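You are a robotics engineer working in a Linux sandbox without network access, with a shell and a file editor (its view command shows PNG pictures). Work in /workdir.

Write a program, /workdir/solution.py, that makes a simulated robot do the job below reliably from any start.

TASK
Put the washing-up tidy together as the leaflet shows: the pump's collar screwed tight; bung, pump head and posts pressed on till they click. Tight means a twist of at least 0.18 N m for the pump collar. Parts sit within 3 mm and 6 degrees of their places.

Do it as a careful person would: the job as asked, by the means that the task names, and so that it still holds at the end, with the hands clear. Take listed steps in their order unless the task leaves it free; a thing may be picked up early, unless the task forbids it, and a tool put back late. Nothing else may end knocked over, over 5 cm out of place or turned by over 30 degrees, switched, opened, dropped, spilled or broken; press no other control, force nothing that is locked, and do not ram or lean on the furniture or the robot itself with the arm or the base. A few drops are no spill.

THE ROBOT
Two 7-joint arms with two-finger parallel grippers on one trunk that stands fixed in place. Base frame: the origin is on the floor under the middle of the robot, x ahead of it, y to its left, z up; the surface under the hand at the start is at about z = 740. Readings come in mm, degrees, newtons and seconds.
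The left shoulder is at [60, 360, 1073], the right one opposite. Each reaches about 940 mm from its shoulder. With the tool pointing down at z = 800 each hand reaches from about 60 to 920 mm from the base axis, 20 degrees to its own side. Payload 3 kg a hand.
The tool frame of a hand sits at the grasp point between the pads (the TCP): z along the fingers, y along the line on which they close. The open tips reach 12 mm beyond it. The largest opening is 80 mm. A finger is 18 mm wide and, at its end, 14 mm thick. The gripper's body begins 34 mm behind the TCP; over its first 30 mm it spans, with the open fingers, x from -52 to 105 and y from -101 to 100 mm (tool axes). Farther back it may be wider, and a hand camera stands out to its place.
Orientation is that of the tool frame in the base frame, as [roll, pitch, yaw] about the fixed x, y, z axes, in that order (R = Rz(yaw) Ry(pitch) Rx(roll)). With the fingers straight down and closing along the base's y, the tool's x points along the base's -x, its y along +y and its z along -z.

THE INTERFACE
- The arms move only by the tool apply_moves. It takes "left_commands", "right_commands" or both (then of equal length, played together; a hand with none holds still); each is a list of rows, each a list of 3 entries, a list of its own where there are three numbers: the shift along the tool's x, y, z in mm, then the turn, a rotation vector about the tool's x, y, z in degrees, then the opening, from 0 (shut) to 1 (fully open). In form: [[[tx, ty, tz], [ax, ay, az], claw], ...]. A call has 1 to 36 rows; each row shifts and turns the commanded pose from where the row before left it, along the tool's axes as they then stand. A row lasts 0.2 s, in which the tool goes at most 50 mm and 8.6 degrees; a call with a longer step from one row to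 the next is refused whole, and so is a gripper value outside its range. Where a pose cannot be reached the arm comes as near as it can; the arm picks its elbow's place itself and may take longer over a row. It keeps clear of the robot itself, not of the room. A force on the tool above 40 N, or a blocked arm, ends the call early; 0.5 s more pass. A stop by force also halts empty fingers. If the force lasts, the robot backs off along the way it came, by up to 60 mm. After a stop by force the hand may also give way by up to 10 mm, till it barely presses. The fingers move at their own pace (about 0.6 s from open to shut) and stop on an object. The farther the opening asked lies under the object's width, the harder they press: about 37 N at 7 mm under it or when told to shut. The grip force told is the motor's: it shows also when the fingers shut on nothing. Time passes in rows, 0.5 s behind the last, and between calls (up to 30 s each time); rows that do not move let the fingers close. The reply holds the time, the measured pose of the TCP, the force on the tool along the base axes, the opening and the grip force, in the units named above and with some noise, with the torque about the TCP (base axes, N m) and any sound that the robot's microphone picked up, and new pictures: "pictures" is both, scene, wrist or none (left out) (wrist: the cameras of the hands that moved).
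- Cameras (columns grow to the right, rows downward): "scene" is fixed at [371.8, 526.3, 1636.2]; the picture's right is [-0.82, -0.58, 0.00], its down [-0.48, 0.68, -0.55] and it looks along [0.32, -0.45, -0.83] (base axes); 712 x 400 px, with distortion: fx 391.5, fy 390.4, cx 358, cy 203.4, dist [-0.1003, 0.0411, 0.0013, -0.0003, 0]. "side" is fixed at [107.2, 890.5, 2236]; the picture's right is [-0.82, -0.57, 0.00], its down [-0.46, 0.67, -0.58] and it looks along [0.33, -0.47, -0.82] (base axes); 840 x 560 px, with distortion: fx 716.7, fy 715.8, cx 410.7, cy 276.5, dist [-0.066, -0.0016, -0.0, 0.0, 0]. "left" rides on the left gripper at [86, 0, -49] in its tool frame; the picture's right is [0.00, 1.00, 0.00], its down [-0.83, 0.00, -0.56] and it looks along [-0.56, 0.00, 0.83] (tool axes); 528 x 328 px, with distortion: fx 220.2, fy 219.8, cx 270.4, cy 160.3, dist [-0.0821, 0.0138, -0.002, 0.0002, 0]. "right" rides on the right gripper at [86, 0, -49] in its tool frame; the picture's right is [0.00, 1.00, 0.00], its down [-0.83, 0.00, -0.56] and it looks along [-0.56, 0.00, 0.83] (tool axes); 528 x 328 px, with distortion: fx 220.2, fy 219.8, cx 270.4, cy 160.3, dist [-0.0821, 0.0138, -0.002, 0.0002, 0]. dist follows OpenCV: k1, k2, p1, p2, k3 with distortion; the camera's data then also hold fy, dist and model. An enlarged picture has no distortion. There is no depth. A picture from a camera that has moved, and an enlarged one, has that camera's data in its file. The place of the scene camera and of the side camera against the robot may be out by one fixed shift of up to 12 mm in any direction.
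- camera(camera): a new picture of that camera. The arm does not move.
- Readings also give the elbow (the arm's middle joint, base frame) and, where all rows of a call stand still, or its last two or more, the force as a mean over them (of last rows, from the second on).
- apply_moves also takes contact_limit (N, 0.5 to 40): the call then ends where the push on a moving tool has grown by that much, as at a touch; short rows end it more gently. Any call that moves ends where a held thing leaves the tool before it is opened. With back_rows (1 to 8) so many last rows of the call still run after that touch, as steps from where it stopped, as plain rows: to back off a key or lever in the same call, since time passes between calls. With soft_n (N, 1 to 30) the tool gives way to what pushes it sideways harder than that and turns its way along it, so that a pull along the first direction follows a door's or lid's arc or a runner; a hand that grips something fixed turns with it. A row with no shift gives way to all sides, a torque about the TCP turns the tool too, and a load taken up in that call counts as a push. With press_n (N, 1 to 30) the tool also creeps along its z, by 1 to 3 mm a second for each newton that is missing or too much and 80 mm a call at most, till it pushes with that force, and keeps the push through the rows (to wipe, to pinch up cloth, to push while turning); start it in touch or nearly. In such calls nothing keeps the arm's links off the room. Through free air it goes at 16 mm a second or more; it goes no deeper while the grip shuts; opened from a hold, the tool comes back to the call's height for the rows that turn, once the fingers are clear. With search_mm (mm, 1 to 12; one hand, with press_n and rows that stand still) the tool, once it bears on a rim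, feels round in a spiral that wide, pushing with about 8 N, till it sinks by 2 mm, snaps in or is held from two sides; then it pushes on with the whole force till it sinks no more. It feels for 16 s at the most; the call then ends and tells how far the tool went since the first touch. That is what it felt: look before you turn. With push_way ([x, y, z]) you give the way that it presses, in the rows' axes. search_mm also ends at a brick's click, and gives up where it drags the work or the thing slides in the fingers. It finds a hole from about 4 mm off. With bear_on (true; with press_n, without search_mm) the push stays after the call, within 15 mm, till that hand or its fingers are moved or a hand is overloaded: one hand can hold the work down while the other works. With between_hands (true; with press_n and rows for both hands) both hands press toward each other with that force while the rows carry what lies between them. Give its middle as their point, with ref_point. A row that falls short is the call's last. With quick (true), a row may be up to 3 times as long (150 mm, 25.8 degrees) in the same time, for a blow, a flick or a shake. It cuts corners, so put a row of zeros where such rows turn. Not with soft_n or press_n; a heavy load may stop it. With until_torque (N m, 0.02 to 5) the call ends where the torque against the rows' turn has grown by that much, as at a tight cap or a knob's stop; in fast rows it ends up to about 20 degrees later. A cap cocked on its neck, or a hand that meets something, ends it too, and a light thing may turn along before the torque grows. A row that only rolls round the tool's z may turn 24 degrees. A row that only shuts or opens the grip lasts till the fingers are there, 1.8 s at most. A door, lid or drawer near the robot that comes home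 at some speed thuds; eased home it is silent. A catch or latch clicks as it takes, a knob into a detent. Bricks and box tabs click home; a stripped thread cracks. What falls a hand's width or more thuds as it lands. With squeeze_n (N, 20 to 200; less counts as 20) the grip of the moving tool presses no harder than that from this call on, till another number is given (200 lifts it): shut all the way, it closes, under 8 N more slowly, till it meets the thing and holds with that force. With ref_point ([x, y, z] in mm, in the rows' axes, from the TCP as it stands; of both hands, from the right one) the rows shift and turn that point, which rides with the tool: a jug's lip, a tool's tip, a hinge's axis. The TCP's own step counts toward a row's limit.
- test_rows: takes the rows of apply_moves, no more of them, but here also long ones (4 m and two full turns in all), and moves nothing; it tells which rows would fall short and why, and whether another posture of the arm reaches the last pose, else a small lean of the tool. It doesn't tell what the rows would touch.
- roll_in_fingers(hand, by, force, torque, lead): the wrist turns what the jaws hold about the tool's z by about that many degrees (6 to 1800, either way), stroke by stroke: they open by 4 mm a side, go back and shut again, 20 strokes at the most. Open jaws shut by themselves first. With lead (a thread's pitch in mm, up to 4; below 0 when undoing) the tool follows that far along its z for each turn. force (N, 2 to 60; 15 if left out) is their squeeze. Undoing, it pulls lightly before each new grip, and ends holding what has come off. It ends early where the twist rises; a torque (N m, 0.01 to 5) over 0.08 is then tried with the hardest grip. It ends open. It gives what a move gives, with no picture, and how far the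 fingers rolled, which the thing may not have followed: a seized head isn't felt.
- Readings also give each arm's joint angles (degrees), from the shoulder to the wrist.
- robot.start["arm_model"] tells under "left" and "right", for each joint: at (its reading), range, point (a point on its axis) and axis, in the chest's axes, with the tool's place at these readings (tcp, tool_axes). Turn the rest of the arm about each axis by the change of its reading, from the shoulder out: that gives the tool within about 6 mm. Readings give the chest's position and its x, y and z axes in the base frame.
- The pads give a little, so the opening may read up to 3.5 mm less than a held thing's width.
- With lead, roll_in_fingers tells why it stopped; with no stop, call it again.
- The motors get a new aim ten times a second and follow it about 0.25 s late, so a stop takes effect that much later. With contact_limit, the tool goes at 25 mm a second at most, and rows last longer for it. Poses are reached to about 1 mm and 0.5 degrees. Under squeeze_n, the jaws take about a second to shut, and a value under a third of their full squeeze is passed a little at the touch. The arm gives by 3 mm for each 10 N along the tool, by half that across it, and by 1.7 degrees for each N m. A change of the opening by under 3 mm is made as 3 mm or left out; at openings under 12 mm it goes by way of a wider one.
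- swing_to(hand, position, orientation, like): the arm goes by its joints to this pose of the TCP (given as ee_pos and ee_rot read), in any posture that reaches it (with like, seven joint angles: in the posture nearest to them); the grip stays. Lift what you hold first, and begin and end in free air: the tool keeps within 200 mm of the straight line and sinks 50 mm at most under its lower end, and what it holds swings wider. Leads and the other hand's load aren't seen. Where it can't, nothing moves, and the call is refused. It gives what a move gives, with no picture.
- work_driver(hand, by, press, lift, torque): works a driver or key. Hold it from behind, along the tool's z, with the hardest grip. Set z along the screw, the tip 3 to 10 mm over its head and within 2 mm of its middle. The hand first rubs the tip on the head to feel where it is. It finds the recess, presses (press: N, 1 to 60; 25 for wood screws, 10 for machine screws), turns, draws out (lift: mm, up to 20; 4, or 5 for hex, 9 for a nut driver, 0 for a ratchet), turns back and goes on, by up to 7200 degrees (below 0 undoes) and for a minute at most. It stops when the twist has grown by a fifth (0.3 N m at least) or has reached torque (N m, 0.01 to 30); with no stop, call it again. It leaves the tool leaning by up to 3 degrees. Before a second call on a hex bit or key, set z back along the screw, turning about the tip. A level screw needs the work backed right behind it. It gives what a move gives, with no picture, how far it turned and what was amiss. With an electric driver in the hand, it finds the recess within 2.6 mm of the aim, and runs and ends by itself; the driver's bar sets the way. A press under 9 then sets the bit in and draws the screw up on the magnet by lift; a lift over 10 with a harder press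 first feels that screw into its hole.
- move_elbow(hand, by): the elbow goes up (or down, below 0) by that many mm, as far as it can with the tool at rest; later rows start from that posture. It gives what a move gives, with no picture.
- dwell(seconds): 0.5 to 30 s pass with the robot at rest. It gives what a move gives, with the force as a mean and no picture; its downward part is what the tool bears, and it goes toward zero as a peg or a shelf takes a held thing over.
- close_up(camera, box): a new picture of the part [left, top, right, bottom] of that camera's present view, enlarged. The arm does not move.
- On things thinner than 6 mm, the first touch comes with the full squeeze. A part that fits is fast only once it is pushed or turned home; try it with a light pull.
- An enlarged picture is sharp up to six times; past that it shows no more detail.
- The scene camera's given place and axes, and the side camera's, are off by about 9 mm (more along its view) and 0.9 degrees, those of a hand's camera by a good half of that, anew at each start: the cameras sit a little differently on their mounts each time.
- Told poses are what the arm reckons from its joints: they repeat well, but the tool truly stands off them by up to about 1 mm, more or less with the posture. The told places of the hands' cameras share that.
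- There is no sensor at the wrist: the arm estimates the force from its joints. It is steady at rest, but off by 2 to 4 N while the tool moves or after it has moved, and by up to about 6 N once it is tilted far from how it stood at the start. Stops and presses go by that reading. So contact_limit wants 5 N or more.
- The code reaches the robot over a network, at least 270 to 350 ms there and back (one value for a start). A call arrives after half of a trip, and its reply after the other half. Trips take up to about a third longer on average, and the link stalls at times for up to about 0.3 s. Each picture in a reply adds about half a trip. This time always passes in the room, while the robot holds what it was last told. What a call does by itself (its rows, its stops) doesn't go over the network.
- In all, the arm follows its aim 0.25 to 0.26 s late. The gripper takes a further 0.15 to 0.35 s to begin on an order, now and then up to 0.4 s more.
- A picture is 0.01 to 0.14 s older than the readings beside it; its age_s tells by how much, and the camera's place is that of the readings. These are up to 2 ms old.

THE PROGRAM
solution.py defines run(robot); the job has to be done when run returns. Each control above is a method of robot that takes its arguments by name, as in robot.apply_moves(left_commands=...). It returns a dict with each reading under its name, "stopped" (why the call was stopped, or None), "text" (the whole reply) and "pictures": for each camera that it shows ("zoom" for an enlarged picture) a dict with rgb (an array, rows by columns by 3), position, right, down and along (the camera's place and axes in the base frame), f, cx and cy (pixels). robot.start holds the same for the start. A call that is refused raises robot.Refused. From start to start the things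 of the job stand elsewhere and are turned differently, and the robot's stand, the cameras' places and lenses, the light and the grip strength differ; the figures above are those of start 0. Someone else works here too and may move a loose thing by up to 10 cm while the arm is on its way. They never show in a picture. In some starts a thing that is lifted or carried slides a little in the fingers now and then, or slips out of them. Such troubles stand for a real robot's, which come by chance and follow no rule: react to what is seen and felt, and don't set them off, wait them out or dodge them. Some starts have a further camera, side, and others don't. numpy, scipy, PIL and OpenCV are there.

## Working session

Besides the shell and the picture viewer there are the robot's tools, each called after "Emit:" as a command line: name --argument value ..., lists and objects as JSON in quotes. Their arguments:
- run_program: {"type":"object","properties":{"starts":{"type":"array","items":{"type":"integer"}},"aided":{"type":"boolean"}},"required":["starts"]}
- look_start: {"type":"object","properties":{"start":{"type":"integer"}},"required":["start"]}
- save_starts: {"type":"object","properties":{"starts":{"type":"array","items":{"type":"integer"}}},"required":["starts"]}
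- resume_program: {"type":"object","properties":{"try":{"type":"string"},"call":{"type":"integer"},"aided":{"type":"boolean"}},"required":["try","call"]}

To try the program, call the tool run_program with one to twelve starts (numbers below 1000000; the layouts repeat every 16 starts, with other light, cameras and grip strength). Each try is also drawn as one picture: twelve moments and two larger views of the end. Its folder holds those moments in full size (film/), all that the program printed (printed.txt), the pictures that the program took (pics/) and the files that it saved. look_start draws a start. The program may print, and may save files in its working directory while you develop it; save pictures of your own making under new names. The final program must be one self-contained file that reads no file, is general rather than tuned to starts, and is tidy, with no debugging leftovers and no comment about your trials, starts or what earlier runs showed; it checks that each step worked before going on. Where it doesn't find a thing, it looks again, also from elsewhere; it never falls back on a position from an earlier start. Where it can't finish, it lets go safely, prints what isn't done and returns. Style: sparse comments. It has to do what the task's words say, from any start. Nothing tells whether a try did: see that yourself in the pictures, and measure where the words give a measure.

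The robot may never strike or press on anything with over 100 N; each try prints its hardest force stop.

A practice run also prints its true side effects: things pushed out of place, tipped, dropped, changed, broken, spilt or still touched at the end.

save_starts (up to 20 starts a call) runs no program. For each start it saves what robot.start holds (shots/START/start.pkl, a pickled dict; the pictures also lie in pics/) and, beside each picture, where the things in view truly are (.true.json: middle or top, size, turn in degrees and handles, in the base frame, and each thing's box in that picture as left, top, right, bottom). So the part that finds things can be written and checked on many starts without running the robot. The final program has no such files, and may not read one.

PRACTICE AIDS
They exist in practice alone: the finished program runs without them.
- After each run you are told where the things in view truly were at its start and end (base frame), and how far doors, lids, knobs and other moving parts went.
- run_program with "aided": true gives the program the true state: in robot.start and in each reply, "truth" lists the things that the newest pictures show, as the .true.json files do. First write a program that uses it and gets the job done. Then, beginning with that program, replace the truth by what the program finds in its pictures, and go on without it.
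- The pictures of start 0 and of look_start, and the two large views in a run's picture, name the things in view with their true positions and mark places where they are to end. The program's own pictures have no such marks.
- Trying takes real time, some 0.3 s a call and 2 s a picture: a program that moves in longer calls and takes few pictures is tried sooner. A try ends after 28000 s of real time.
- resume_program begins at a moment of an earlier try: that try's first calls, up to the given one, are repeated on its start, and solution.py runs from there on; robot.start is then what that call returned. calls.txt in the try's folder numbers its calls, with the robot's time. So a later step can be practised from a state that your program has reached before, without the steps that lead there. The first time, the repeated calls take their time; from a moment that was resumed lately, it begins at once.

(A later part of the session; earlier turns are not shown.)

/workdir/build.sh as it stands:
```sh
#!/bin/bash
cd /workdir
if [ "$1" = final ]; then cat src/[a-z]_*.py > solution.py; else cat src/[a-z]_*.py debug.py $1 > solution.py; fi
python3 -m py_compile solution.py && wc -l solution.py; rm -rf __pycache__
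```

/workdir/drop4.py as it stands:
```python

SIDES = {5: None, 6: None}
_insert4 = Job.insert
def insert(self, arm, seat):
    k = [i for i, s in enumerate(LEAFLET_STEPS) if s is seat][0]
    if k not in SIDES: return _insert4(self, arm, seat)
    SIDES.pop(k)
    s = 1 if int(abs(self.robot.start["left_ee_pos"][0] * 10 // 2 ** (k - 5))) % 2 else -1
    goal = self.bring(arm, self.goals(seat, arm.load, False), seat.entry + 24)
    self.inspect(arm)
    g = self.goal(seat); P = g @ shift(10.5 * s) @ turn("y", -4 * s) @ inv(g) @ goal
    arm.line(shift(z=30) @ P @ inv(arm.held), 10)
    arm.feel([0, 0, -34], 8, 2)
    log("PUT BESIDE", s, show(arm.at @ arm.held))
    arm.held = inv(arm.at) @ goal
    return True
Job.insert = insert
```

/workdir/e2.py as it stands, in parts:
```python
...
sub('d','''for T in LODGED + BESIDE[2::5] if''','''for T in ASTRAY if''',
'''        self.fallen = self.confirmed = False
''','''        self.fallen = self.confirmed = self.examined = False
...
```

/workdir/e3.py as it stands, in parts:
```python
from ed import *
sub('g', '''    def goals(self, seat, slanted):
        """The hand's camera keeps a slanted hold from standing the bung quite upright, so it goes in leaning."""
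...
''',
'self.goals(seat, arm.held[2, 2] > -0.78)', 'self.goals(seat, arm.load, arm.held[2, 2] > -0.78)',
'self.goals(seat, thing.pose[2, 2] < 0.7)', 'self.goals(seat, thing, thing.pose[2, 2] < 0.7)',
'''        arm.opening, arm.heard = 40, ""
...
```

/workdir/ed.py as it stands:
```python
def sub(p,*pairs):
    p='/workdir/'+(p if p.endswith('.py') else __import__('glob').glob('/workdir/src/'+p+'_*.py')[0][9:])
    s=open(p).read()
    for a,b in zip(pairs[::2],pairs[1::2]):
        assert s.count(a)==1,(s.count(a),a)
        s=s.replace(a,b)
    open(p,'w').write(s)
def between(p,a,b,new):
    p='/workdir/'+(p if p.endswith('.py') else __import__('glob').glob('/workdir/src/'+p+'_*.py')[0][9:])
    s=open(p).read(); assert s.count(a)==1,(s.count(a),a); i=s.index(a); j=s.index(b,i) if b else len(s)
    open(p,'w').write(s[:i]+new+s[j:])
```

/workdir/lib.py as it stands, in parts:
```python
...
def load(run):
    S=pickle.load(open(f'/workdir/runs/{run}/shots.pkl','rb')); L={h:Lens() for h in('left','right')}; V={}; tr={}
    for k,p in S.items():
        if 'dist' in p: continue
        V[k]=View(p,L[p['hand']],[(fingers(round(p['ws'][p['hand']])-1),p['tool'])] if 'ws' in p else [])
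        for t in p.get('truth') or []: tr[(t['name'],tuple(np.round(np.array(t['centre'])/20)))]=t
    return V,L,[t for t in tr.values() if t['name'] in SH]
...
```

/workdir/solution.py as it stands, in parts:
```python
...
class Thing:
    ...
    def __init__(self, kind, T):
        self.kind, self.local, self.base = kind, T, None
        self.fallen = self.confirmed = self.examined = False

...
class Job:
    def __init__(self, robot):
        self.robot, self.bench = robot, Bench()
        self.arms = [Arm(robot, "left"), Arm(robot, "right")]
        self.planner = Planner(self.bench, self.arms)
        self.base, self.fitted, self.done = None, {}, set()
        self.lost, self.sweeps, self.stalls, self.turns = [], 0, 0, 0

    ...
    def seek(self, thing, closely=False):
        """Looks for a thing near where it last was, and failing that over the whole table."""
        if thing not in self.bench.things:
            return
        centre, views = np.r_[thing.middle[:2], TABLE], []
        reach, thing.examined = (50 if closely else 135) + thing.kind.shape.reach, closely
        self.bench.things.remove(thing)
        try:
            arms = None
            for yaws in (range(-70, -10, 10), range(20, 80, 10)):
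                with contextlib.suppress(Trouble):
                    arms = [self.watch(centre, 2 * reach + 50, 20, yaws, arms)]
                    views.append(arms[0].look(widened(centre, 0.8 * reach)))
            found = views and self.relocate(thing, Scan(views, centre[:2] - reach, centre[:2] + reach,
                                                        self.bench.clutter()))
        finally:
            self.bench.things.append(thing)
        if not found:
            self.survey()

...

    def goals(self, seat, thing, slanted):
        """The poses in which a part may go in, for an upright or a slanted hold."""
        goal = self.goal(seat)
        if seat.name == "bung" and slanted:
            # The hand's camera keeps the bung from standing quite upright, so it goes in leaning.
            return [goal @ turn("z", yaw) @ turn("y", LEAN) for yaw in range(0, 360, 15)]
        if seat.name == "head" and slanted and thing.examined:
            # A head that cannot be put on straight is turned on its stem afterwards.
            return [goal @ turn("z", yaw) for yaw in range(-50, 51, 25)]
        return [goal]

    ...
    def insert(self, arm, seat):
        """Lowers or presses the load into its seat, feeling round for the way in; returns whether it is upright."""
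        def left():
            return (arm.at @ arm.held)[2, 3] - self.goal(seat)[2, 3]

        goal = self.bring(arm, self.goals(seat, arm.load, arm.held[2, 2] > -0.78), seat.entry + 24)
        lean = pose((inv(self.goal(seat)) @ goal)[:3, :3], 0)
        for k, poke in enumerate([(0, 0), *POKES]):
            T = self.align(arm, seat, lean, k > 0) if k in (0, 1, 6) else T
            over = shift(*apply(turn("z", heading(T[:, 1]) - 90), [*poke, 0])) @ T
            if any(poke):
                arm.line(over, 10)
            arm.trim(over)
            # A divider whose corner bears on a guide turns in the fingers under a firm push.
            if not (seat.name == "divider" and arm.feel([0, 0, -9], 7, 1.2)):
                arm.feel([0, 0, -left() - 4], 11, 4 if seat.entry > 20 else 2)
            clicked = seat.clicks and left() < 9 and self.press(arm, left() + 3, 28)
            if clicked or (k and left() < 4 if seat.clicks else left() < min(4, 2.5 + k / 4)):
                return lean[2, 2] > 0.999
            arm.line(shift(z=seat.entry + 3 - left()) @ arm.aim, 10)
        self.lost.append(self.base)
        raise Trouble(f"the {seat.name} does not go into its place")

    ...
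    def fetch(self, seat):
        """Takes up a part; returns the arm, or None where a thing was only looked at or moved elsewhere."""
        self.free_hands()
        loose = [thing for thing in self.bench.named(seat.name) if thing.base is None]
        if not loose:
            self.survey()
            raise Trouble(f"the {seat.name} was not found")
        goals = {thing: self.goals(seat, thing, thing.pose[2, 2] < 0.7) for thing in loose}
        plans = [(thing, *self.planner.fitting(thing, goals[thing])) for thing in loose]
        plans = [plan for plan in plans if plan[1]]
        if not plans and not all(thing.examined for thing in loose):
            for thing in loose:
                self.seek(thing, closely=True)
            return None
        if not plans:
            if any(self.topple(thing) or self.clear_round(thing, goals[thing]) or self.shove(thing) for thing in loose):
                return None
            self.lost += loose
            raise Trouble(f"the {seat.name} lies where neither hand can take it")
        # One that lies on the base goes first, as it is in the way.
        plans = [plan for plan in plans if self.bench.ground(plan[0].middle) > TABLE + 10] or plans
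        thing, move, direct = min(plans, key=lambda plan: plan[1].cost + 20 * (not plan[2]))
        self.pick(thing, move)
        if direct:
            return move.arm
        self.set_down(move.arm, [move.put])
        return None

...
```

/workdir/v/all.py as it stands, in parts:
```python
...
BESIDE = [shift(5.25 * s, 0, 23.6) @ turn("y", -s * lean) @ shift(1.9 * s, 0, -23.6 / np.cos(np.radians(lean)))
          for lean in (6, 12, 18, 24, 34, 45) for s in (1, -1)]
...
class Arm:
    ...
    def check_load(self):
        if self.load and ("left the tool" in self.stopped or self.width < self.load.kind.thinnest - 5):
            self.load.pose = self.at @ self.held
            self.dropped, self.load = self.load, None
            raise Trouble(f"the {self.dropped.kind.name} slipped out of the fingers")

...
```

```bash
cd /workdir; grep -v "^\s*$" runs/052_start211/log.txt | cut -c1-220 | sed -n '1,400p' | awk '/bung/ {b=NR} {l[NR]=$0} END {for (i=1;i<=NR;i++) print l[i]}' | tail -130
```

```text
            tube<819.7 247.3 749.0 t0.0 y-96.2>
            collar<728.3 368.2 745.0 t0.0 y7.5>
            head<792.5 344.5 745.0 t0.0 y124.9>
            post<841.7 -490.0 745.0 t0.0 y-95.8>
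            post<846.7 -434.5 745.0 t0.0 y7.5>
            bar<571.8 -296.6 745.3 t4.5 y175.0>
            [-1.8  1.   2.9 -0.  -0.5  0.1] [ 5.3 -2.5  1.2  0.3  0.  -0. ] [41s]
 331  567 fit_part = False  [42s]
 331  567 fit_part 1
 331  567   fetch flask
 331  567     fitting = (None True)  [2s]
 331  567     seek flask<1012.3 180.2 738.3 t0.0 y58.3>
 331  567       TROUBLE no camera can look at [1012.  180.  740.]
 331  567       TROUBLE no camera can look at [1012.  180.  740.]
 331  567       survey
 369  633         refit leaflet 0.84/0.63 moved [ 2.   0.3  0.  -0.  -0.  -0.3]
 369  633         search = (1.06 <491.4 1.1 740.0 t0.0 y90.0>) base [10s]
 369  633         search = (0.83 <749.7 305.3 740.0 t0.0 y-96.6>) pump tray [4s]
 369  633         search = (0 None) pump tray 
 369  633         search = (0.86 <757.5 -396.3 740.0 t0.0 y-95.5>) rail tray [2s]
 369  633         search = (0 None) rail tray 
 369  633         search = (1.13 <1012.7 180.0 738.3 t0.0 y58.6>) flask [3s]
 369  633         search = (1.13 <838.8 -344.0 745.0 t0.0 y7.5>) cup 
 369  633         search = (1.15 <747.2 -355.2 745.0 t0.0 y-96.2>) divider 
 369  633         search = (1.14 <738.5 -434.9 745.0 t0.0 y-95.4>) divider 
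 369  633         search = (1.01 <819.6 247.3 749.0 t0.0 y7.5>) tube 
 369  633         search = (1.15 <728.2 367.7 745.0 t0.0 y7.5>) collar 
 369  633         search = (1.09 <792.8 344.5 745.0 t0.0 y125.0>) head 
 369  633         search = (1.04 <845.1 -490.4 745.0 t0.0 y-95.5>) post [4s]
 369  633         search = (1.02 <849.6 -435.2 745.0 t0.0 y-95.5>) post [3s]
 369  633         search = (1.20 <572.0 -296.8 746.1 t4.3 y-5.2>) bar [4s]
 369  633       survey = None 
            base<491.4 1.1 740.0 t0.0 y90.0>
            bung<503.6 1.2 753.5 t0.0 y90.0>
            leaflet<1018.3 -225.0 740.0 t0.0 y-90.3>
            pump tray<749.7 305.3 740.0 t0.0 y-96.6>
            rail tray<757.5 -396.3 740.0 t0.0 y-95.5>
            flask<1012.7 180.0 738.3 t0.0 y58.6>
            cup<838.8 -344.0 745.0 t0.0 y7.5>
            divider<747.2 -355.2 745.0 t0.0 y-96.2>
            divider<738.5 -434.9 745.0 t0.0 y-95.4>
            tube<819.6 247.3 749.0 t0.0 y7.5>
            collar<728.2 367.7 745.0 t0.0 y7.5>
            head<792.8 344.5 745.0 t0.0 y125.0>
            post<845.1 -490.4 745.0 t0.0 y-95.5>
            post<849.6 -435.2 745.0 t0.0 y-95.5>
            bar<572.0 -296.8 746.1 t4.3 y-5.2>
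            [-1.8  1.   2.9 -0.  -0.5  0.1] [ 5.3 -2.5  1.2  0.3  0.  -0. ] [40s]
 369  633 fit_part = False  [43s]
 369  633 fit_part 1
 369  633   fetch flask
 369  633     fitting = (None True)  [3s]
 369  633     seek flask<1012.7 180.0 738.3 t0.0 y58.6>
 369  633       TROUBLE no camera can look at [1013.  180.  740.]
 369  633       TROUBLE no camera can look at [1013.  180.  740.]
 369  633       survey
 407  699         refit leaflet 0.86/0.61 moved [ 1.7  2.5  0.  -0.  -0.  -0.3]
 407  699         search = (1.06 <491.3 1.3 740.0 t0.0 y90.0>) base [9s]
 407  699         search = (0.88 <750.6 305.5 740.0 t0.0 y-96.6>) pump tray [4s]
 407  699         search = (0 None) pump tray 
 407  699         search = (0.82 <757.8 -396.1 740.0 t0.0 y-95.5>) rail tray [3s]
 407  699         search = (0 None) rail tray 
 407  699         search = (1.10 <1012.1 180.1 738.3 t0.0 y58.4>) flask [3s]
 407  699         search = (1.21 <838.7 -343.8 747.7 t0.0 y7.5>) cup 
 407  699         search = (1.17 <738.7 -434.4 745.0 t0.0 y84.3>) divider 
 407  699         search = (1.14 <746.8 -355.1 745.0 t0.0 y-95.9>) divider 
 407  699         search = (1.03 <819.8 246.8 749.0 t0.0 y7.5>) tube [2s]
 407  699         search = (1.14 <728.4 367.9 745.0 t0.0 y7.5>) collar 
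 407  699         search = (1.07 <793.0 344.5 745.0 t0.0 y125.0>) head [2s]
 407  699         search = (1.03 <845.1 -490.3 745.0 t0.0 y-95.5>) post [4s]
 407  699         search = (1.00 <848.1 -434.8 745.0 t0.0 y7.5>) post [4s]
 407  699         search = (1.22 <571.8 -297.0 745.2 t2.5 y-5.1>) bar [4s]
 407  699       survey = None 
            base<491.3 1.3 740.0 t0.0 y90.0>
            bung<503.6 1.4 753.5 t0.0 y90.0>
            leaflet<1017.5 -224.7 740.0 t0.0 y-90.3>
            pump tray<750.6 305.5 740.0 t0.0 y-96.6>
            rail tray<757.8 -396.1 740.0 t0.0 y-95.5>
            flask<1012.1 180.1 738.3 t0.0 y58.4>
            cup<838.7 -343.8 747.7 t0.0 y7.5>
            divider<738.7 -434.4 745.0 t0.0 y84.3>
            divider<746.8 -355.1 745.0 t0.0 y-95.9>
            tube<819.8 246.8 749.0 t0.0 y7.5>
            collar<728.4 367.9 745.0 t0.0 y7.5>
            head<793.0 344.5 745.0 t0.0 y125.0>
            post<845.1 -490.3 745.0 t0.0 y-95.5>
            post<848.1 -434.8 745.0 t0.0 y7.5>
            bar<571.8 -297.0 745.2 t2.5 y-5.1>
            [-1.8  1.   2.9 -0.  -0.5  0.1] [ 5.3 -2.5  1.2  0.3  0.  -0. ] [43s]
 407  699 fit_part = False  [46s]
 407  699 fit_part 1
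 407  699   fetch flask
 407  699     fitting = (None True)  [3s]
 407  699     seek flask<1012.1 180.1 738.3 t0.0 y58.4>
 407  699       TROUBLE no camera can look at [1012.  180.  740.]
 407  699       TROUBLE no camera can look at [1012.  180.  740.]
 407  699       survey
 443  760         refit leaflet 0.78/0.53 moved [ 2.2  0.2  0.  -0.  -0.  -0.3]
 443  760         search = (1.06 <491.6 1.2 740.0 t0.0 y89.9>) base [10s]
 443  760         search = (0.87 <751.4 305.8 740.0 t0.0 y-96.7>) pump tray [3s]
 443  760         search = (0 None) pump tray 
 443  760         search = (0.80 <758.0 -396.2 740.0 t0.0 y-95.6>) rail tray [2s]
 443  760         search = (0 None) rail tray 
 443  760         search = (1.11 <1012.5 180.1 738.3 t0.0 y58.5>) flask [3s]
 443  760         search = (1.16 <838.4 -344.0 745.0 t0.0 y7.5>) cup 
 443  760         search = (1.10 <746.3 -355.1 745.0 t0.0 y84.4>) divider 
 443  760         search = (1.07 <738.9 -434.8 745.0 t0.0 y-96.2>) divider 
 443  760         search = (1.03 <819.7 247.2 749.0 t0.0 y-96.7>) tube 
 443  760         search = (1.11 <728.6 368.2 745.0 t0.0 y7.5>) collar 
 443  760         search = (1.09 <792.7 344.8 745.0 t0.0 y124.8>) head 
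 443  760         search = (1.01 <841.9 -489.8 745.0 t0.0 y-95.6>) post [3s]
 443  760         search = (0.99 <846.9 -434.4 745.0 t0.0 y7.5>) post [3s]
 443  760         search = (1.24 <571.5 -296.5 746.4 t5.0 y174.9>) bar [2s]
 443  760       survey = None 
            base<491.6 1.2 740.0 t0.0 y89.9>
            bung<503.8 1.2 753.5 t0.0 y89.9>
            leaflet<1018.2 -225.2 740.0 t0.0 y-90.3>
            pump tray<751.4 305.8 740.0 t0.0 y-96.7>
            rail tray<758.0 -396.2 740.0 t0.0 y-95.6>
            flask<1012.5 180.1 738.3 t0.0 y58.5>
            cup<838.4 -344.0 745.0 t0.0 y7.5>
            divider<746.3 -355.1 745.0 t0.0 y84.4>
            divider<738.9 -434.8 745.0 t0.0 y-96.2>
            tube<819.7 247.2 749.0 t0.0 y-96.7>
            collar<728.6 368.2 745.0 t0.0 y7.5>
            head<792.7 344.8 745.0 t0.0 y124.8>
            post<841.9 -489.8 745.0 t0.0 y-95.6>
            post<846.9 -434.4 745.0 t0.0 y7.5>
            bar<571.5 -296.5 746.4 t5.0 y174.9>
            [-1.8  1.   2.9 -0.  -0.5  0.1] [ 5.3 -2.5  1.2  0.3  0.  -0. ] [38s]
```

View /workdir/runs/052_start211/film.png

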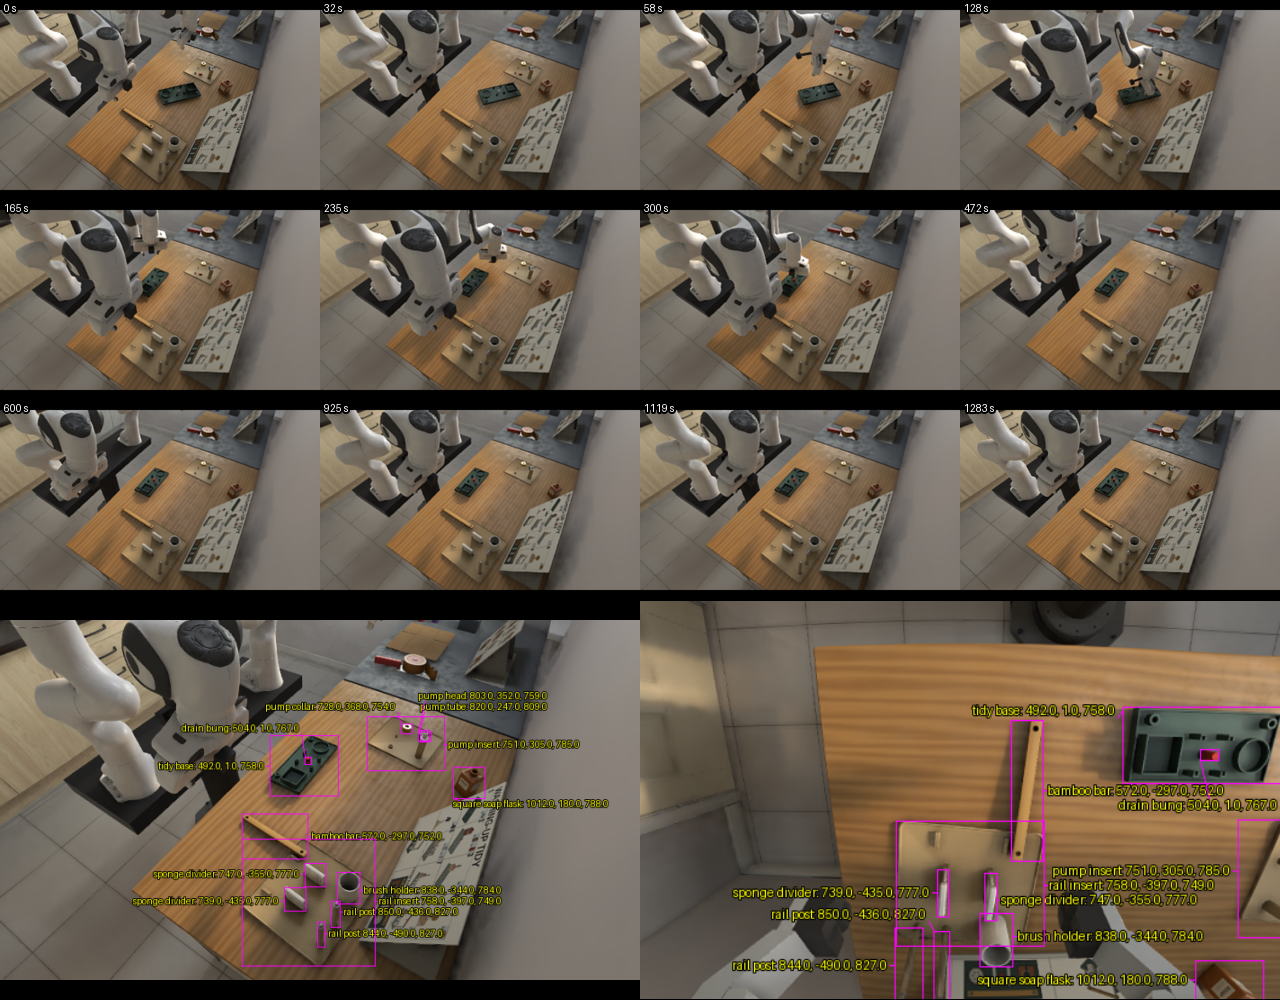

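```bash
cd /workdir; grep -n "fit_part 1" runs/052_start211/log.txt | head -3; awk '/fit_part 1/{c++} c==1' runs/052_start211/log.txt | cut -c1-260 | head -50; cat runs/050_start211/printed.txt; ls runs | grep -E "start(3|19|35|67|83|99|195|211)$"; grep -h "flask" runs/051_start211/log.txt | head -20
```

```text
104: 174  309 fit_part 1
115: 183  340 fit_part 1
156: 219  374 fit_part 1
 174  309 fit_part 1
 174  309   fetch flask
 174  309     fitting = (Move(31.8 left w28 <947.9 183.8 838.8 t50.0 y-10.3> -> <630.0 120.0 738.3 t0.0 y150.0>) False)  [11s]
 174  309     pick flask<947.9 183.8 738.3 t0.0 y59.7> Move(31.8 left w28 <947.9 183.8 838.8 t50.0 y-10.3> -> <630.0 120.0 738.3 t0.0 y150.0>)
 177  328         refit flask 0.03/0.05 moved [ 0.6  2.7 -0.  -0.   0.   0.4]
 177  328         refit flask 0.05/0.09 moved [-2.2  2.9  5.5  8.   4.   0.4]
 177  328         refit flask 0.04/0.10 moved [-8.2 14.8 13.9 20.  10.7 -0.2]
 177  328       sight = False flask<947.9 183.8 738.3 t0.0 y59.7> truth-est [64.1 -3.8  1. ] tilt 0 dyaw -0.7 
 177  328       seek flask<947.9 183.8 738.3 t0.0 y59.7>
 183  340         search = (1.11 <1012.4 179.0 738.3 t0.0 y58.8>) flask 
 183  340       TROUBLE the flask was not where it had been seen
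The tidy is assembled.
010_start35
015_start19
016_start19
041_start19
042_start19
043_start67
050_start211
051_start211
052_start211
  58   74   search = (1.07 <947.8 183.6 738.3 t0.0 y59.6>) flask [4s]
            flask<947.8 183.6 738.3 t0.0 y59.6>
 174  310   fetch flask
 174  310     pick flask<947.8 183.6 738.3 t0.0 y59.6> Move(31.9 left w28 <947.8 183.6 838.8 t50.0 y-10.4> -> <630.0 120.0 738.3 t0.0 y150.0>)
 177  331         refit flask 0.86/0.48 moved [-2.3 -1.2  0.  -0.   0.  -0.4]
 177  331       sight = True flask<947.7 181.0 738.3 t0.0 y59.2> truth-est [0.3 1.  1. ] tilt 0 dyaw -0.2 
 189  354       inspect = v53 flask<630.4 118.7 769.8 t0.7 y150.4> held [-1.7  1.   0.2  0.4  0.5  0.3] m 0.90 truth-est [-0.3  1.8  1.4] tilt 0 dyaw -0.4 
 194  363         refit flask 0.77/0.45 moved [ 1.4 -0.6  0.  -0.  -0.  -0.6]
 194  363       sight = True flask<629.2 121.4 738.5 t0.3 y149.2> truth-est [0.8 1.4 0.8] tilt 0 dyaw 0.8 
 194  363   fetch flask
 194  363     pick flask<629.2 121.4 738.5 t0.3 y149.2> Move(1.8 left w56 <629.2 121.7 810.5 t0.3 y59.2> -> <502.9 -88.6 753.0 t0.0 y179.8>)
 197  369         refit flask 0.92/0.66 moved [-0.3  0.4  0.  -0.   0.   1.2]
 197  369       sight = True flask<629.3 120.8 738.5 t0.3 y150.4> truth-est [0.7 1.9 0.7] tilt 0 dyaw -0.4 
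 206  385   insert left flask
 209  390     inspect = v56 flask<502.9 -87.8 800.2 t0.5 y179.4> held [ 0.  -0.8  1.5 -0.3 -0.4 -0.2] m 0.90 truth-est [-0.2  1.1 -0. ] tilt 1 dyaw -0.4 
 219  406     height = -0.72 flask<502.9 -87.4 752.3 t0.1 y179.7> m 0.89 truth-est [-0.   0.4 -0. ] tilt 0 dyaw -0.7 
 234  436       refit flask 0.81/0.63 moved [ 0.3 -0.4 -0.  -0.   0.  -0.2]
 234  436     sight = True flask<502.6 -87.0 753.0 t0.1 y179.4> truth-est [ 0.3 -0.  -0.8] tilt 0 dyaw -0.4 
 259  483       refit flask 0.85/0.40 moved [-0.1 -0.   0.  -0.  -0.   0.2]
 259  483     sight = True flask<502.7 -87.0 753.0 t0.1 y179.7> truth-est [ 0.2 -0.  -0.8] tilt 0 dyaw -0.7 
```

```bash
cd /workdir; ls runs | wc -l; grep -l "was not where it had been seen" runs/*/printed.txt | wc -l; for f in runs/0[2-5]*/log.txt; do grep -H "sight = False" $f | grep -E "truth-est" | awk -v f=$f '{ if (!match($0,/truth-est \[[^]]*\]/)) next; s=substr($0,RSTART+11,RLENGTH-12); split(s,a," "); d=sqrt(a[1]^2+a[2]^2); if (d>25) print }' | head -2 | cut -c1-200; done | head -70
```

```text
124
25
runs/025_start27/log.txt: 403  790     sight = False base<501.0 92.7 740.0 t0.0 y-83.5> truth-est [ -57.  -567.7   -2.5] tilt 2 dyaw -1.5 
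runs/034_start30/log.txt: 123  206       sight = False bung<648.0 324.9 755.1 t83.6 y-177.7> truth-est [26.5 65.3  0.4] tilt 96 dyaw 2.7 
runs/034_start30/log.txt: 317  662       sight = False head<686.0 411.1 745.0 t0.0 y-88.4> truth-est [74.   4.3 -6. ] tilt 76 dyaw -163.6 
runs/038_start20/log.txt:1696 2761       sight = False cup<671.4 -48.3 822.7 t0.0 y7.5> truth-est [ 11.6 -58.7   0.1] tilt 0 dyaw -3.5 
runs/038_start26/log.txt:1335 2348       sight = False post<679.0 -178.8 751.4 t89.9 y2.0> truth-est [162.1 128.2   2.4] tilt 88 dyaw -2.0 
runs/038_start27/log.txt: 405  772       sight = False collar<532.1 380.1 757.8 t89.9 y59.9> truth-est [ 26.1 -36.6  -8.9] tilt 180 dyaw -1.9 
runs/040_start18/log.txt: 743 1564       sight = False post<573.9 -66.0 751.4 t89.9 y-6.9> truth-est [138.9 -57.1  74.5] tilt 0 dyaw 4.9 
runs/040_start27/log.txt: 761 1577     sight = False base<491.2 101.7 740.0 t0.0 y-90.2> truth-est [ -44.2 -128.7   19.5] tilt 10 dyaw -47.8 
runs/040_start27/log.txt: 811 1682     sight = False base<491.2 101.7 740.0 t0.0 y-90.2> truth-est [  15.8 -192.7   20.5] tilt 10 dyaw 0.2 
runs/041_start24/log.txt: 353  708     sight = False base<489.5 21.0 740.0 t0.0 y89.7> truth-est [124.5 -25.   -0.5] tilt 0 dyaw -152.7 
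runs/052_start211/log.txt: 177  328       sight = False flask<947.9 183.8 738.3 t0.0 y59.7> truth-est [64.1 -3.8  1. ] tilt 0 dyaw -0.7 
runs/052_start213/log.txt: 567 1110       sight = False post<583.8 -227.4 745.0 t0.0 y7.5> truth-est [144.2  10.4 -72.5] tilt 88 dyaw 0.5 
```

```bash
cd /workdir; cat far.py | head -40; ls shots | tr '\n' ' '; python3 - <<'EOF'
import json,glob,numpy as np,pickle
for s in range(16):
    f=glob.glob(f'/workdir/shots/{s}/pics/*scene*.true.json')
    if not f: continue
    d=json.load(open(f[0]))
    things=d if isinstance(d,list) else d.get('things',d)
    if s==0: print(things[0] if isinstance(things,list) else list(things.items())[0])
EOF
```

```text
from pl import *
job=job_at('034_start53',need='bung'); P=job.planner
job.bench.things=[t for t in job.bench.things if t.kind.name=='base']; job.base.pose=shift(500,-200,TABLE)
for name in sys.argv[1:] or ['flask','tube','post','cup','bar','divider','collar','head','bung']:
    kind=KINDS[name]; print(name,len(kind.grips))
    for r,rest in enumerate(kind.rests):
        if r==0 and name not in('bar','flask','cup','head','collar'): continue
        rows=[]
        for dist in (800,840,880,920):
            s=''
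            for yaw in range(0,360,15):
                T=shift(60+dist,360,TABLE)@turn('z',yaw)@rest; thing=Thing(kind,T); job.bench.things.append(thing)
                cloud=job.bench.cloud(); c=np.inf
                for g,w,cost in kind.grips: c=min(c,cost+P.best(job.arms[0],T@kind.twins@g,opening_for(w),cloud,c-cost)[0])
                job.bench.things.pop(); s+='.' if c==np.inf else str(min(9,int(c/5)))
            rows.append(s)
        print('  rest',r,*rows)
0 1 10 11 12 13 14 15 2 3 4 5 6 7 8 9 {'name': 'tidy base', 'centre': [735.0, 61.0, 758.0], 'size': [260.0, 120.0, 37.0], 'yaw': -176.0, 'tilt': 0, 'foot_top_z': [740.0, 777.0], 'box': [305, 168, 402, 244]}
```

```bash
cd /workdir; for d in runs/*; do if [ -f $d/printed.txt ]; then n=$(grep -c "DROPPED\|PUT BESIDE" $d/log.txt 2>/dev/null); echo "$(basename $d) drop=${n:-na} $(grep -h 'Trying again\|Not done' $d/printed.txt | sed 's/Trying again: the //; s/ out of the fingers//; s/was not where it had been seen/MOVED/' | head -7 | tr '\n' ';' | cut -c1-170)"; fi; done | grep -v "drop=[1-9]" | tail -90; ls runs/052_start211
```

```text
010_start33 drop=na 
010_start34 drop=na 
010_start35 drop=na 
010_start36 drop=na 
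010_start37 drop=na 
010_start38 drop=na 
010_start39 drop=na 
011_start24 drop=na 
012_start24 drop=na 
013_start24 drop=0 Not done: bung, flask, tube, collar, head, divider, divider, cup, post, post, bar;
014_start24 drop=0 flask MOVED;divider is not home;base is not where it was;left arm cannot get to [693.  44. 949.];left arm cannot get to [693.  44. 949.];left arm cannot get to [693.  44.
015_start16 drop=0 bung lies where neither hand can take it;bung lies where neither hand can take it;bung lies where neither hand can take it;bung lies where neither hand can take it;bung l
015_start17 drop=0 bung lies where neither hand can take it;bung lies where neither hand can take it;bung lies where neither hand can take it;bung lies where neither hand can take it;bung l
015_start18 drop=0 bung lies where neither hand can take it;bung lies where neither hand can take it;bung lies where neither hand can take it;bung lies where neither hand can take it;bung l
015_start19 drop=0 bung lies where neither hand can take it;bung lies where neither hand can take it;bung lies where neither hand can take it;bung lies where neither hand can take it;bung l
015_start20 drop=0 bung was not found;bung was not found;bung was not found;bung was not found;bung lies where neither hand can take it;bung lies where neither hand can take it;bung lies wh
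015_start24 drop=0 post lies where neither hand can take it;post lies where neither hand can take it;post lies where neither hand can take it;base is not where it was;bar cannot be put down
016_start16 drop=0 left arm fell short of its aim;cameras do not agree on the base;bung cannot be put down as it is held;bung was not found;bung was not found;bung was not found;bung was no
016_start17 drop=0 base MOVED;
016_start18 drop=0 
016_start19 drop=0 hand missed the base;
017_start17 drop=na 
018_start16 drop=na 
019_start16 drop=na 
020_start16 drop=na 
021_start16 drop=na 
022_start16 drop=0 left arm fell short of its aim;Trying again: no hand can reach the collar;Trying again: no hand can reach the collar;Trying again: no hand can reach the collar;Trying aga
022_start20 drop=0 hand missed the tube;
022_start21 drop=0 hand missed the tube;hand missed the tube;collar is not tight;collar is not tight;collar is not tight;collar is not tight;collar is not tight;
022_start22 drop=0 tube slipped;tube MOVED;Not done: tube, collar, head, divider, divider, cup, post, post, bar.;
022_start23 drop=0 collar is not tight;
022_start25 drop=0 collar is not tight;
023_start21 drop=na 
024_start16 drop=na 
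033_start28 drop=0 base is not where it was;base is not where it was;base is not where it was;base is not where it was;base is not where it was;base is not where it was;base is not where it
033_start29 drop=0 
034_start28 drop=0 
034_start30 drop=0 bung MOVED;bung MOVED;head MOVED;head MOVED;tube is not where it was;
034_start31 drop=0 bung slipped;divider cannot be put down as it is held;divider cannot be put down as it is held;divider cannot be put down as it is held;right arm fell short of its aim;ri
034_start48 drop=0 right arm cannot get to [ 664. -271.  865.];bar slipped;bar slipped;
034_start53 drop=0 
034_start54 drop=0 
035_start31 drop=na 
036_start31 drop=na 
037_start31 drop=na 
042_start19 drop=na 
043_start64 drop=0 hand missed the base;
043_start65 drop=0 divider MOVED;
043_start66 drop=0 
043_start67 drop=0 hand missed the bung;
043_start68 drop=0 
043_start69 drop=0 base slipped;divider slipped;divider does not go into its place;
043_start70 drop=0 
043_start71 drop=0 
044_start72 drop=0 
044_start73 drop=0 
044_start74 drop=0 
044_start75 drop=0 
044_start76 drop=0 
044_start77 drop=0 
044_start78 drop=0 
044_start79 drop=0 
045_start200 drop=na bung slipped;tube slipped;divider slipped;right arm fell short of its aim;
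045_start201 drop=na base slipped;bar slipped;
046_start202 drop=na 
046_start203 drop=na divider is not seen in its place;divider was not found;divider was not found;divider was not found;divider was not found;divider was not found;divider was not found;
046_start204 drop=na base MOVED;
046_start205 drop=na 
046_start206 drop=na divider MOVED;
046_start207 drop=na left arm cannot get to [691. 256. 806.];
046_start208 drop=na right arm cannot get to [ 666. -272.  865.];
046_start209 drop=na 
047_start203 drop=0 bung has to be taken another way;hand missed the flask;
049_start107 drop=0 
049_start82 drop=0 
049_start88 drop=0 
049_start89 drop=0 
049_start90 drop=0 
049_start91 drop=0 
049_start92 drop=0 
049_start93 drop=0 
049_start94 drop=0 base MOVED;
049_start95 drop=0 
050_start210 drop=na bung slipped;
050_start211 drop=na 
050_start212 drop=na 
050_start213 drop=na 
050_start214 drop=na hand missed the base;bung is not home;bung is not home;bung is not home;
051_start210 drop=0 head MOVED;head lies where neither hand can take it;head lies where neither hand can take it;head lies where neither hand can take it;head lies where neither hand can tak
052_start211 drop=0 flask MOVED;Not done: flask, tube, collar, head, divider, divider, cup, post, post, bar.;
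calls.txt
film
film.png
log.txt
pics
printed.txt
solution.py
v031.png
v032.png
v033.png
v046.png
v047.png
v048.png
v049.png
v050.png
v051.png
v052.png
views.pkl
```

```bash
cd /workdir; cat > e4.py <<'EOF'
from ed import *
sub('g', 'reach, thing.examined = (50 if closely else 135) + thing.kind.shape.reach, closely',
 'reach, self.examined = (50 if closely else 135) + thing.kind.shape.reach, thing.kind.name if closely else None',
 'def goals(self, seat, thing, slanted):', 'def goals(self, seat, slanted):',
 'if seat.name == "head" and slanted and thing.examined:', 'if seat.name == "head" == self.examined and slanted:',
 'self.goals(seat, arm.load, arm.held', 'self.goals(seat, arm.held',
 'self.goals(seat, thing, thing.pose', 'self.goals(seat, thing.pose',
 'if not plans and not all(thing.examined for thing in loose):', 'if not plans and self.examined != seat.name:',
 'self.base, self.fitted, self.done = None, {}, set()', 'self.base, self.fitted, self.done, self.examined = None, {}, set(), None')
sub('d', 'self.fallen = self.confirmed = self.examined = False', 'self.fallen = self.confirmed = False')
EOF
python3 e4.py; sed -i 's/self.goals(seat, arm.load, False)/self.goals(seat, False)/' drop4.py; ./build.sh final; awk 'length>120' solution.py; grep -n "examined" solution.py; python3 -m pyflakes solution.py 2>/dev/null | head; cp solution.py final_053.py
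```

```text
2220 solution.py
1536:        self.base, self.fitted, self.done, self.examined = None, {}, set(), None
1678:        reach, self.examined = (50 if closely else 135) + thing.kind.shape.reach, thing.kind.name if closely else None
1829:        if seat.name == "head" == self.examined and slanted:
2042:        if not plans and self.examined != seat.name:
```

Emit:
run_program --starts '[215,216,217,218,219]'

```text
start 215: the program ran to its end; ended at 1024 s after 506 calls; force stops 0; side effects: none; picture: runs/053_start215/film.png
truly, at the start (base frame, mm): tidy base middle [656.0, 96.0, 758.0], turned 14.0 degrees; square soap flask middle [816.0, 243.0, 788.0], turned 38.0 degrees; pump tube middle [721.0, 354.0, 809.0], turned -93.0 degrees; sponge divider middle [658.0, -241.0, 777.0], turned -92.0 degrees; sponge divider middle [655.0, -321.0, 777.0], turned -92.0 degrees; brush holder middle [368.0, -39.0, 779.0], turned -122.0 degrees; bamboo bar middle [575.0, -279.0, 758.0], turned -92.0 degrees; pump collar middle [622.0, 469.0, 754.0], turned -93.0 degrees; pump head middle [596.0, 406.0, 759.0], turned -93.0 degrees; drain bung middle [623.0, 361.0, 754.0], turned 111.0 degrees; rail post middle [766.0, -314.0, 827.0], turned -92.0 degrees; rail post middle [764.0, -369.0, 827.0], turned -92.0 degrees; rail insert middle [671.0, -281.0, 749.0], turned -92.0 degrees; pump insert middle [649.0, 408.0, 785.0], turned -93.0 degrees
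truly, at the end (base frame, mm): tidy base middle [530.0, 79.0, 758.0], turned 120.0 degrees; square soap flask middle [584.0, 9.0, 801.0], turned 29.0 degrees; pump tube middle [584.0, 9.0, 827.0], turned -136.0 degrees; sponge divider middle [553.0, 63.0, 785.0], turned -60.0 degrees; sponge divider middle [528.0, 107.0, 785.0], turned -60.0 degrees; brush holder middle [496.0, 162.0, 792.0], turned 6.0 degrees; bamboo bar middle [493.0, 58.0, 908.0], turned -60.0 degrees; pump collar middle [584.0, 9.0, 847.0], turned -53.0 degrees; pump head middle [595.0, 15.0, 887.0], turned 121.0 degrees; drain bung middle [540.0, 85.0, 767.0], turned 15.0 degrees; rail post middle [546.0, -33.0, 836.0], turned -135.0 degrees; rail post middle [441.0, 149.0, 836.0], turned 0.0 degrees; pump insert middle [649.0, 408.0, 785.0], turned -93.0 degrees; rail insert middle [671.0, -281.0, 749.0], turned -92.0 degrees
The tidy is assembled.

start 216: the program ran to its end; ended at 1009 s after 512 calls; force stops 0; side effects: none; picture: runs/053_start216/film.png
truly, at the start (base frame, mm): tidy base middle [596.0, -48.0, 758.0], turned -3.0 degrees; square soap flask middle [854.0, 213.0, 788.0], turned 6.0 degrees; pump tube middle [713.0, 250.0, 809.0], turned -92.0 degrees; sponge divider middle [603.0, -354.0, 777.0], turned -82.0 degrees; sponge divider middle [614.0, -433.0, 777.0], turned -82.0 degrees; brush holder middle [697.0, -180.0, 779.0], turned -118.0 degrees; bamboo bar middle [466.0, -253.0, 746.0], turned 18.0 degrees; pump collar middle [616.0, 344.0, 754.0], turned 6.0 degrees; pump head middle [644.0, 227.0, 759.0], turned 4.0 degrees; drain bung middle [608.0, 235.0, 759.0], turned -92.0 degrees; rail post middle [722.0, -409.0, 827.0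], turned -82.0 degrees; rail post middle [729.0, -463.0, 827.0], turned -82.0 degrees; pump insert middle [639.0, 303.0, 785.0], turned -92.0 degrees; rail insert middle [624.0, -392.0, 749.0], turned -82.0 degrees
truly, at the end (base frame, mm): tidy base middle [460.0, -42.0, 758.0], turned 91.0 degrees; square soap flask middle [473.0, -130.0, 801.0], turned -90.0 degrees; pump tube middle [472.0, -130.0, 827.0], turned 95.0 degrees; sponge divider middle [472.0, -67.0, 785.0], turned -89.0 degrees; sponge divider middle [471.0, -17.0, 785.0], turned -89.0 degrees; brush holder middle [471.0, 47.0, 792.0], turned -36.0 degrees; bamboo bar middle [418.0, -42.0, 908.0], turned 91.0 degrees; pump collar middle [473.0, -130.0, 847.0], turned -176.0 degrees; pump head middle [485.0, -129.0, 887.0], turned 92.0 degrees; drain bung middle [472.0, -42.0, 767.0], turned 171.0 degrees; rail post middle [419.0, -147.0, 836.0], turned 1.0 degrees; rail post middle [416.0, 63.0, 836.0], turned 32.0 degrees; rail insert middle [624.0, -392.0, 749.0], turned -82.0 degrees; pump insert middle [640.0, 302.0, 785.0], turned -92.0 degrees; tidy leaflet middle [915.0, -225.0, 873.0], turned -90.0 degrees
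Trying again: the cameras do not agree on the base
The tidy is assembled.

start 217: the program ran to its end; ended at 1302 s after 631 calls; force stops 0; side effects: none; picture: runs/053_start217/film.png
truly, at the start (base frame, mm): tidy base middle [664.0, 116.0, 758.0], turned -97.0 degrees; square soap flask middle [889.0, 409.0, 788.0], turned 157.0 degrees; pump tube middle [715.0, 392.0, 809.0], turned -89.0 degrees; sponge divider middle [634.0, -178.0, 777.0], turned -101.0 degrees; sponge divider middle [619.0, -257.0, 777.0], turned -101.0 degrees; brush holder middle [454.0, -3.0, 779.0], turned 161.0 degrees; bamboo bar middle [474.0, -89.0, 752.0], turned 179.0 degrees; pump collar middle [697.0, 501.0, 754.0], turned 19.0 degrees; pump head middle [632.0, 452.0, 759.0], turned -94.0 degrees; drain bung middle [668.0, 401.0, 754.0], turned 8.0 degrees; rail post middle [729.0, -267.0, 827.0], turned -101.0 degrees; rail post middle [719.0, -321.0, 827.0], turned -101.0 degrees; pump insert middle [639.0, 441.0, 785.0], turned -89.0 degrees; rail insert middle [641.0, -220.0, 749.0], turned -101.0 degrees
truly, at the end (base frame, mm): tidy base middle [570.0, 120.0, 758.0], turned 150.0 degrees; square soap flask middle [652.0, 86.0, 801.0], turned 59.0 degrees; pump tube middle [652.0, 86.0, 827.0], turned -122.0 degrees; sponge divider middle [597.0, 118.0, 785.0], turned -30.0 degrees; sponge divider middle [554.0, 143.0, 785.0], turned -30.0 degrees; brush holder middle [500.0, 176.0, 792.0], turned 71.0 degrees; bamboo bar middle [549.0, 84.0, 908.0], turned -30.0 degrees; pump collar middle [652.0, 86.0, 847.0], turned 44.0 degrees; pump head middle [659.0, 97.0, 887.0], turned 150.0 degrees; drain bung middle [576.0, 131.0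, 767.0], turned 45.0 degrees; rail post middle [640.0, 31.0, 836.0], turned -92.0 degrees; rail post middle [458.0, 137.0, 836.0], turned 27.0 degrees; pump insert middle [639.0, 441.0, 785.0], turned -89.0 degrees; rail insert middle [641.0, -220.0, 749.0], turned -101.0 degrees
Trying again: the cup slipped out of the fingers
Trying again: the cup is not seen in its place
The tidy is assembled.

start 218: the program ran to its end; ended at 1001 s after 503 calls; force stops 0; side effects: none; picture: runs/053_start218/film.png
truly, at the start (base frame, mm): tidy base middle [706.0, 94.0, 758.0], turned -35.0 degrees; square soap flask middle [917.0, 542.0, 788.0], turned 72.0 degrees; pump tube middle [825.0, 400.0, 809.0], turned -90.0 degrees; sponge divider middle [752.0, -194.0, 777.0], turned -87.0 degrees; sponge divider middle [757.0, -274.0, 777.0], turned -87.0 degrees; brush holder middle [484.0, -39.0, 779.0], turned 42.0 degrees; bamboo bar middle [673.0, -238.0, 758.0], turned -87.0 degrees; pump collar middle [789.0, 508.0, 754.0], turned -128.0 degrees; pump head middle [697.0, 475.0, 759.0], turned 26.0 degrees; drain bung middle [797.0, 449.0, 754.0], turned 59.0 degrees; rail post middle [866.0, -257.0, 827.0], turned -87.0 degrees; rail post middle [869.0, -312.0, 827.0], turned -87.0 degrees; rail insert middle [770.0, -233.0, 749.0], turned -87.0 degrees
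truly, at the end (base frame, mm): tidy base middle [550.0, 120.0, 758.0], turned 150.0 degrees; square soap flask middle [632.0, 86.0, 801.0], turned -31.0 degrees; pump tube middle [633.0, 86.0, 827.0], turned 136.0 degrees; sponge divider middle [578.0, 117.0, 785.0], turned 149.0 degrees; sponge divider middle [535.0, 143.0, 785.0], turned -30.0 degrees; brush holder middle [480.0, 174.0, 792.0], turned 64.0 degrees; bamboo bar middle [530.0, 82.0, 908.0], turned -30.0 degrees; pump collar middle [632.0, 86.0, 847.0], turned 144.0 degrees; pump head middle [639.0, 97.0, 887.0], turned 150.0 degrees; drain bung middle [557.0, 130.0, 767.0], turned 74.0 degrees; rail post middle [438.0, 136.0, 836.0], turned 10.0 degrees; rail post middle [620.0, 30.0, 836.0], turned 15.0 degrees; pump insert middle [750.0, 450.0, 785.0], turned -90.0 degrees; rail insert middle [769.0, -233.0, 749.0], turned -87.0 degrees
The tidy is assembled.

start 219: the program ran to its end; ended at 1246 s after 593 calls; force stops 0; side effects: none; picture: runs/053_start219/film.png
truly, at the start (base frame, mm): tidy base middle [685.0, 154.0, 758.0], turned 147.0 degrees; square soap flask middle [887.0, 204.0, 788.0], turned -151.0 degrees; pump tube middle [825.0, 400.0, 809.0], turned -90.0 degrees; sponge divider middle [694.0, -163.0, 777.0], turned -79.0 degrees; sponge divider middle [709.0, -241.0, 777.0], turned -79.0 degrees; brush holder middle [676.0, -50.0, 779.0], turned 161.0 degrees; bamboo bar middle [621.0, -217.0, 758.0], turned -79.0 degrees; pump collar middle [707.0, 509.0, 754.0], turned -113.0 degrees; pump head middle [697.0, 445.0, 759.0], turned -90.0 degrees; drain bung middle [801.0, 446.0, 754.0], turned -90.0 degrees; rail post middle [815.0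, -210.0, 827.0], turned -79.0 degrees; rail post middle [826.0, -264.0, 827.0], turned -79.0 degrees; rail insert middle [716.0, -199.0, 749.0], turned -79.0 degrees; tidy leaflet middle [1015.0, -75.0, 873.0], turned -90.0 degrees
truly, at the end (base frame, mm): tidy base middle [491.0, 100.0, 758.0], turned -90.0 degrees; square soap flask middle [479.0, 188.0, 801.0], turned 89.0 degrees; pump tube middle [478.0, 188.0, 827.0], turned 140.0 degrees; sponge divider middle [479.0, 126.0, 785.0], turned -90.0 degrees; sponge divider middle [480.0, 75.0, 785.0], turned 90.0 degrees; brush holder middle [480.0, 12.0, 792.0], turned -56.0 degrees; bamboo bar middle [533.0, 100.0, 908.0], turned -90.0 degrees; pump collar middle [479.0, 188.0, 847.0], turned 93.0 degrees; pump head middle [466.0, 188.0, 887.0], turned -89.0 degrees; drain bung middle [479.0, 100.0, 767.0], turned 47.0 degrees; rail post middle [534.0, -5.0, 836.0], turned -45.0 degrees; rail post middle [533.0, 205.0, 836.0], turned 28.0 degrees; pump insert middle [750.0, 450.0, 785.0], turned -90.0 degrees
Trying again: the base slipped out of the fingers
Trying again: the post slipped out of the fingers
The tidy is assembled.
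```

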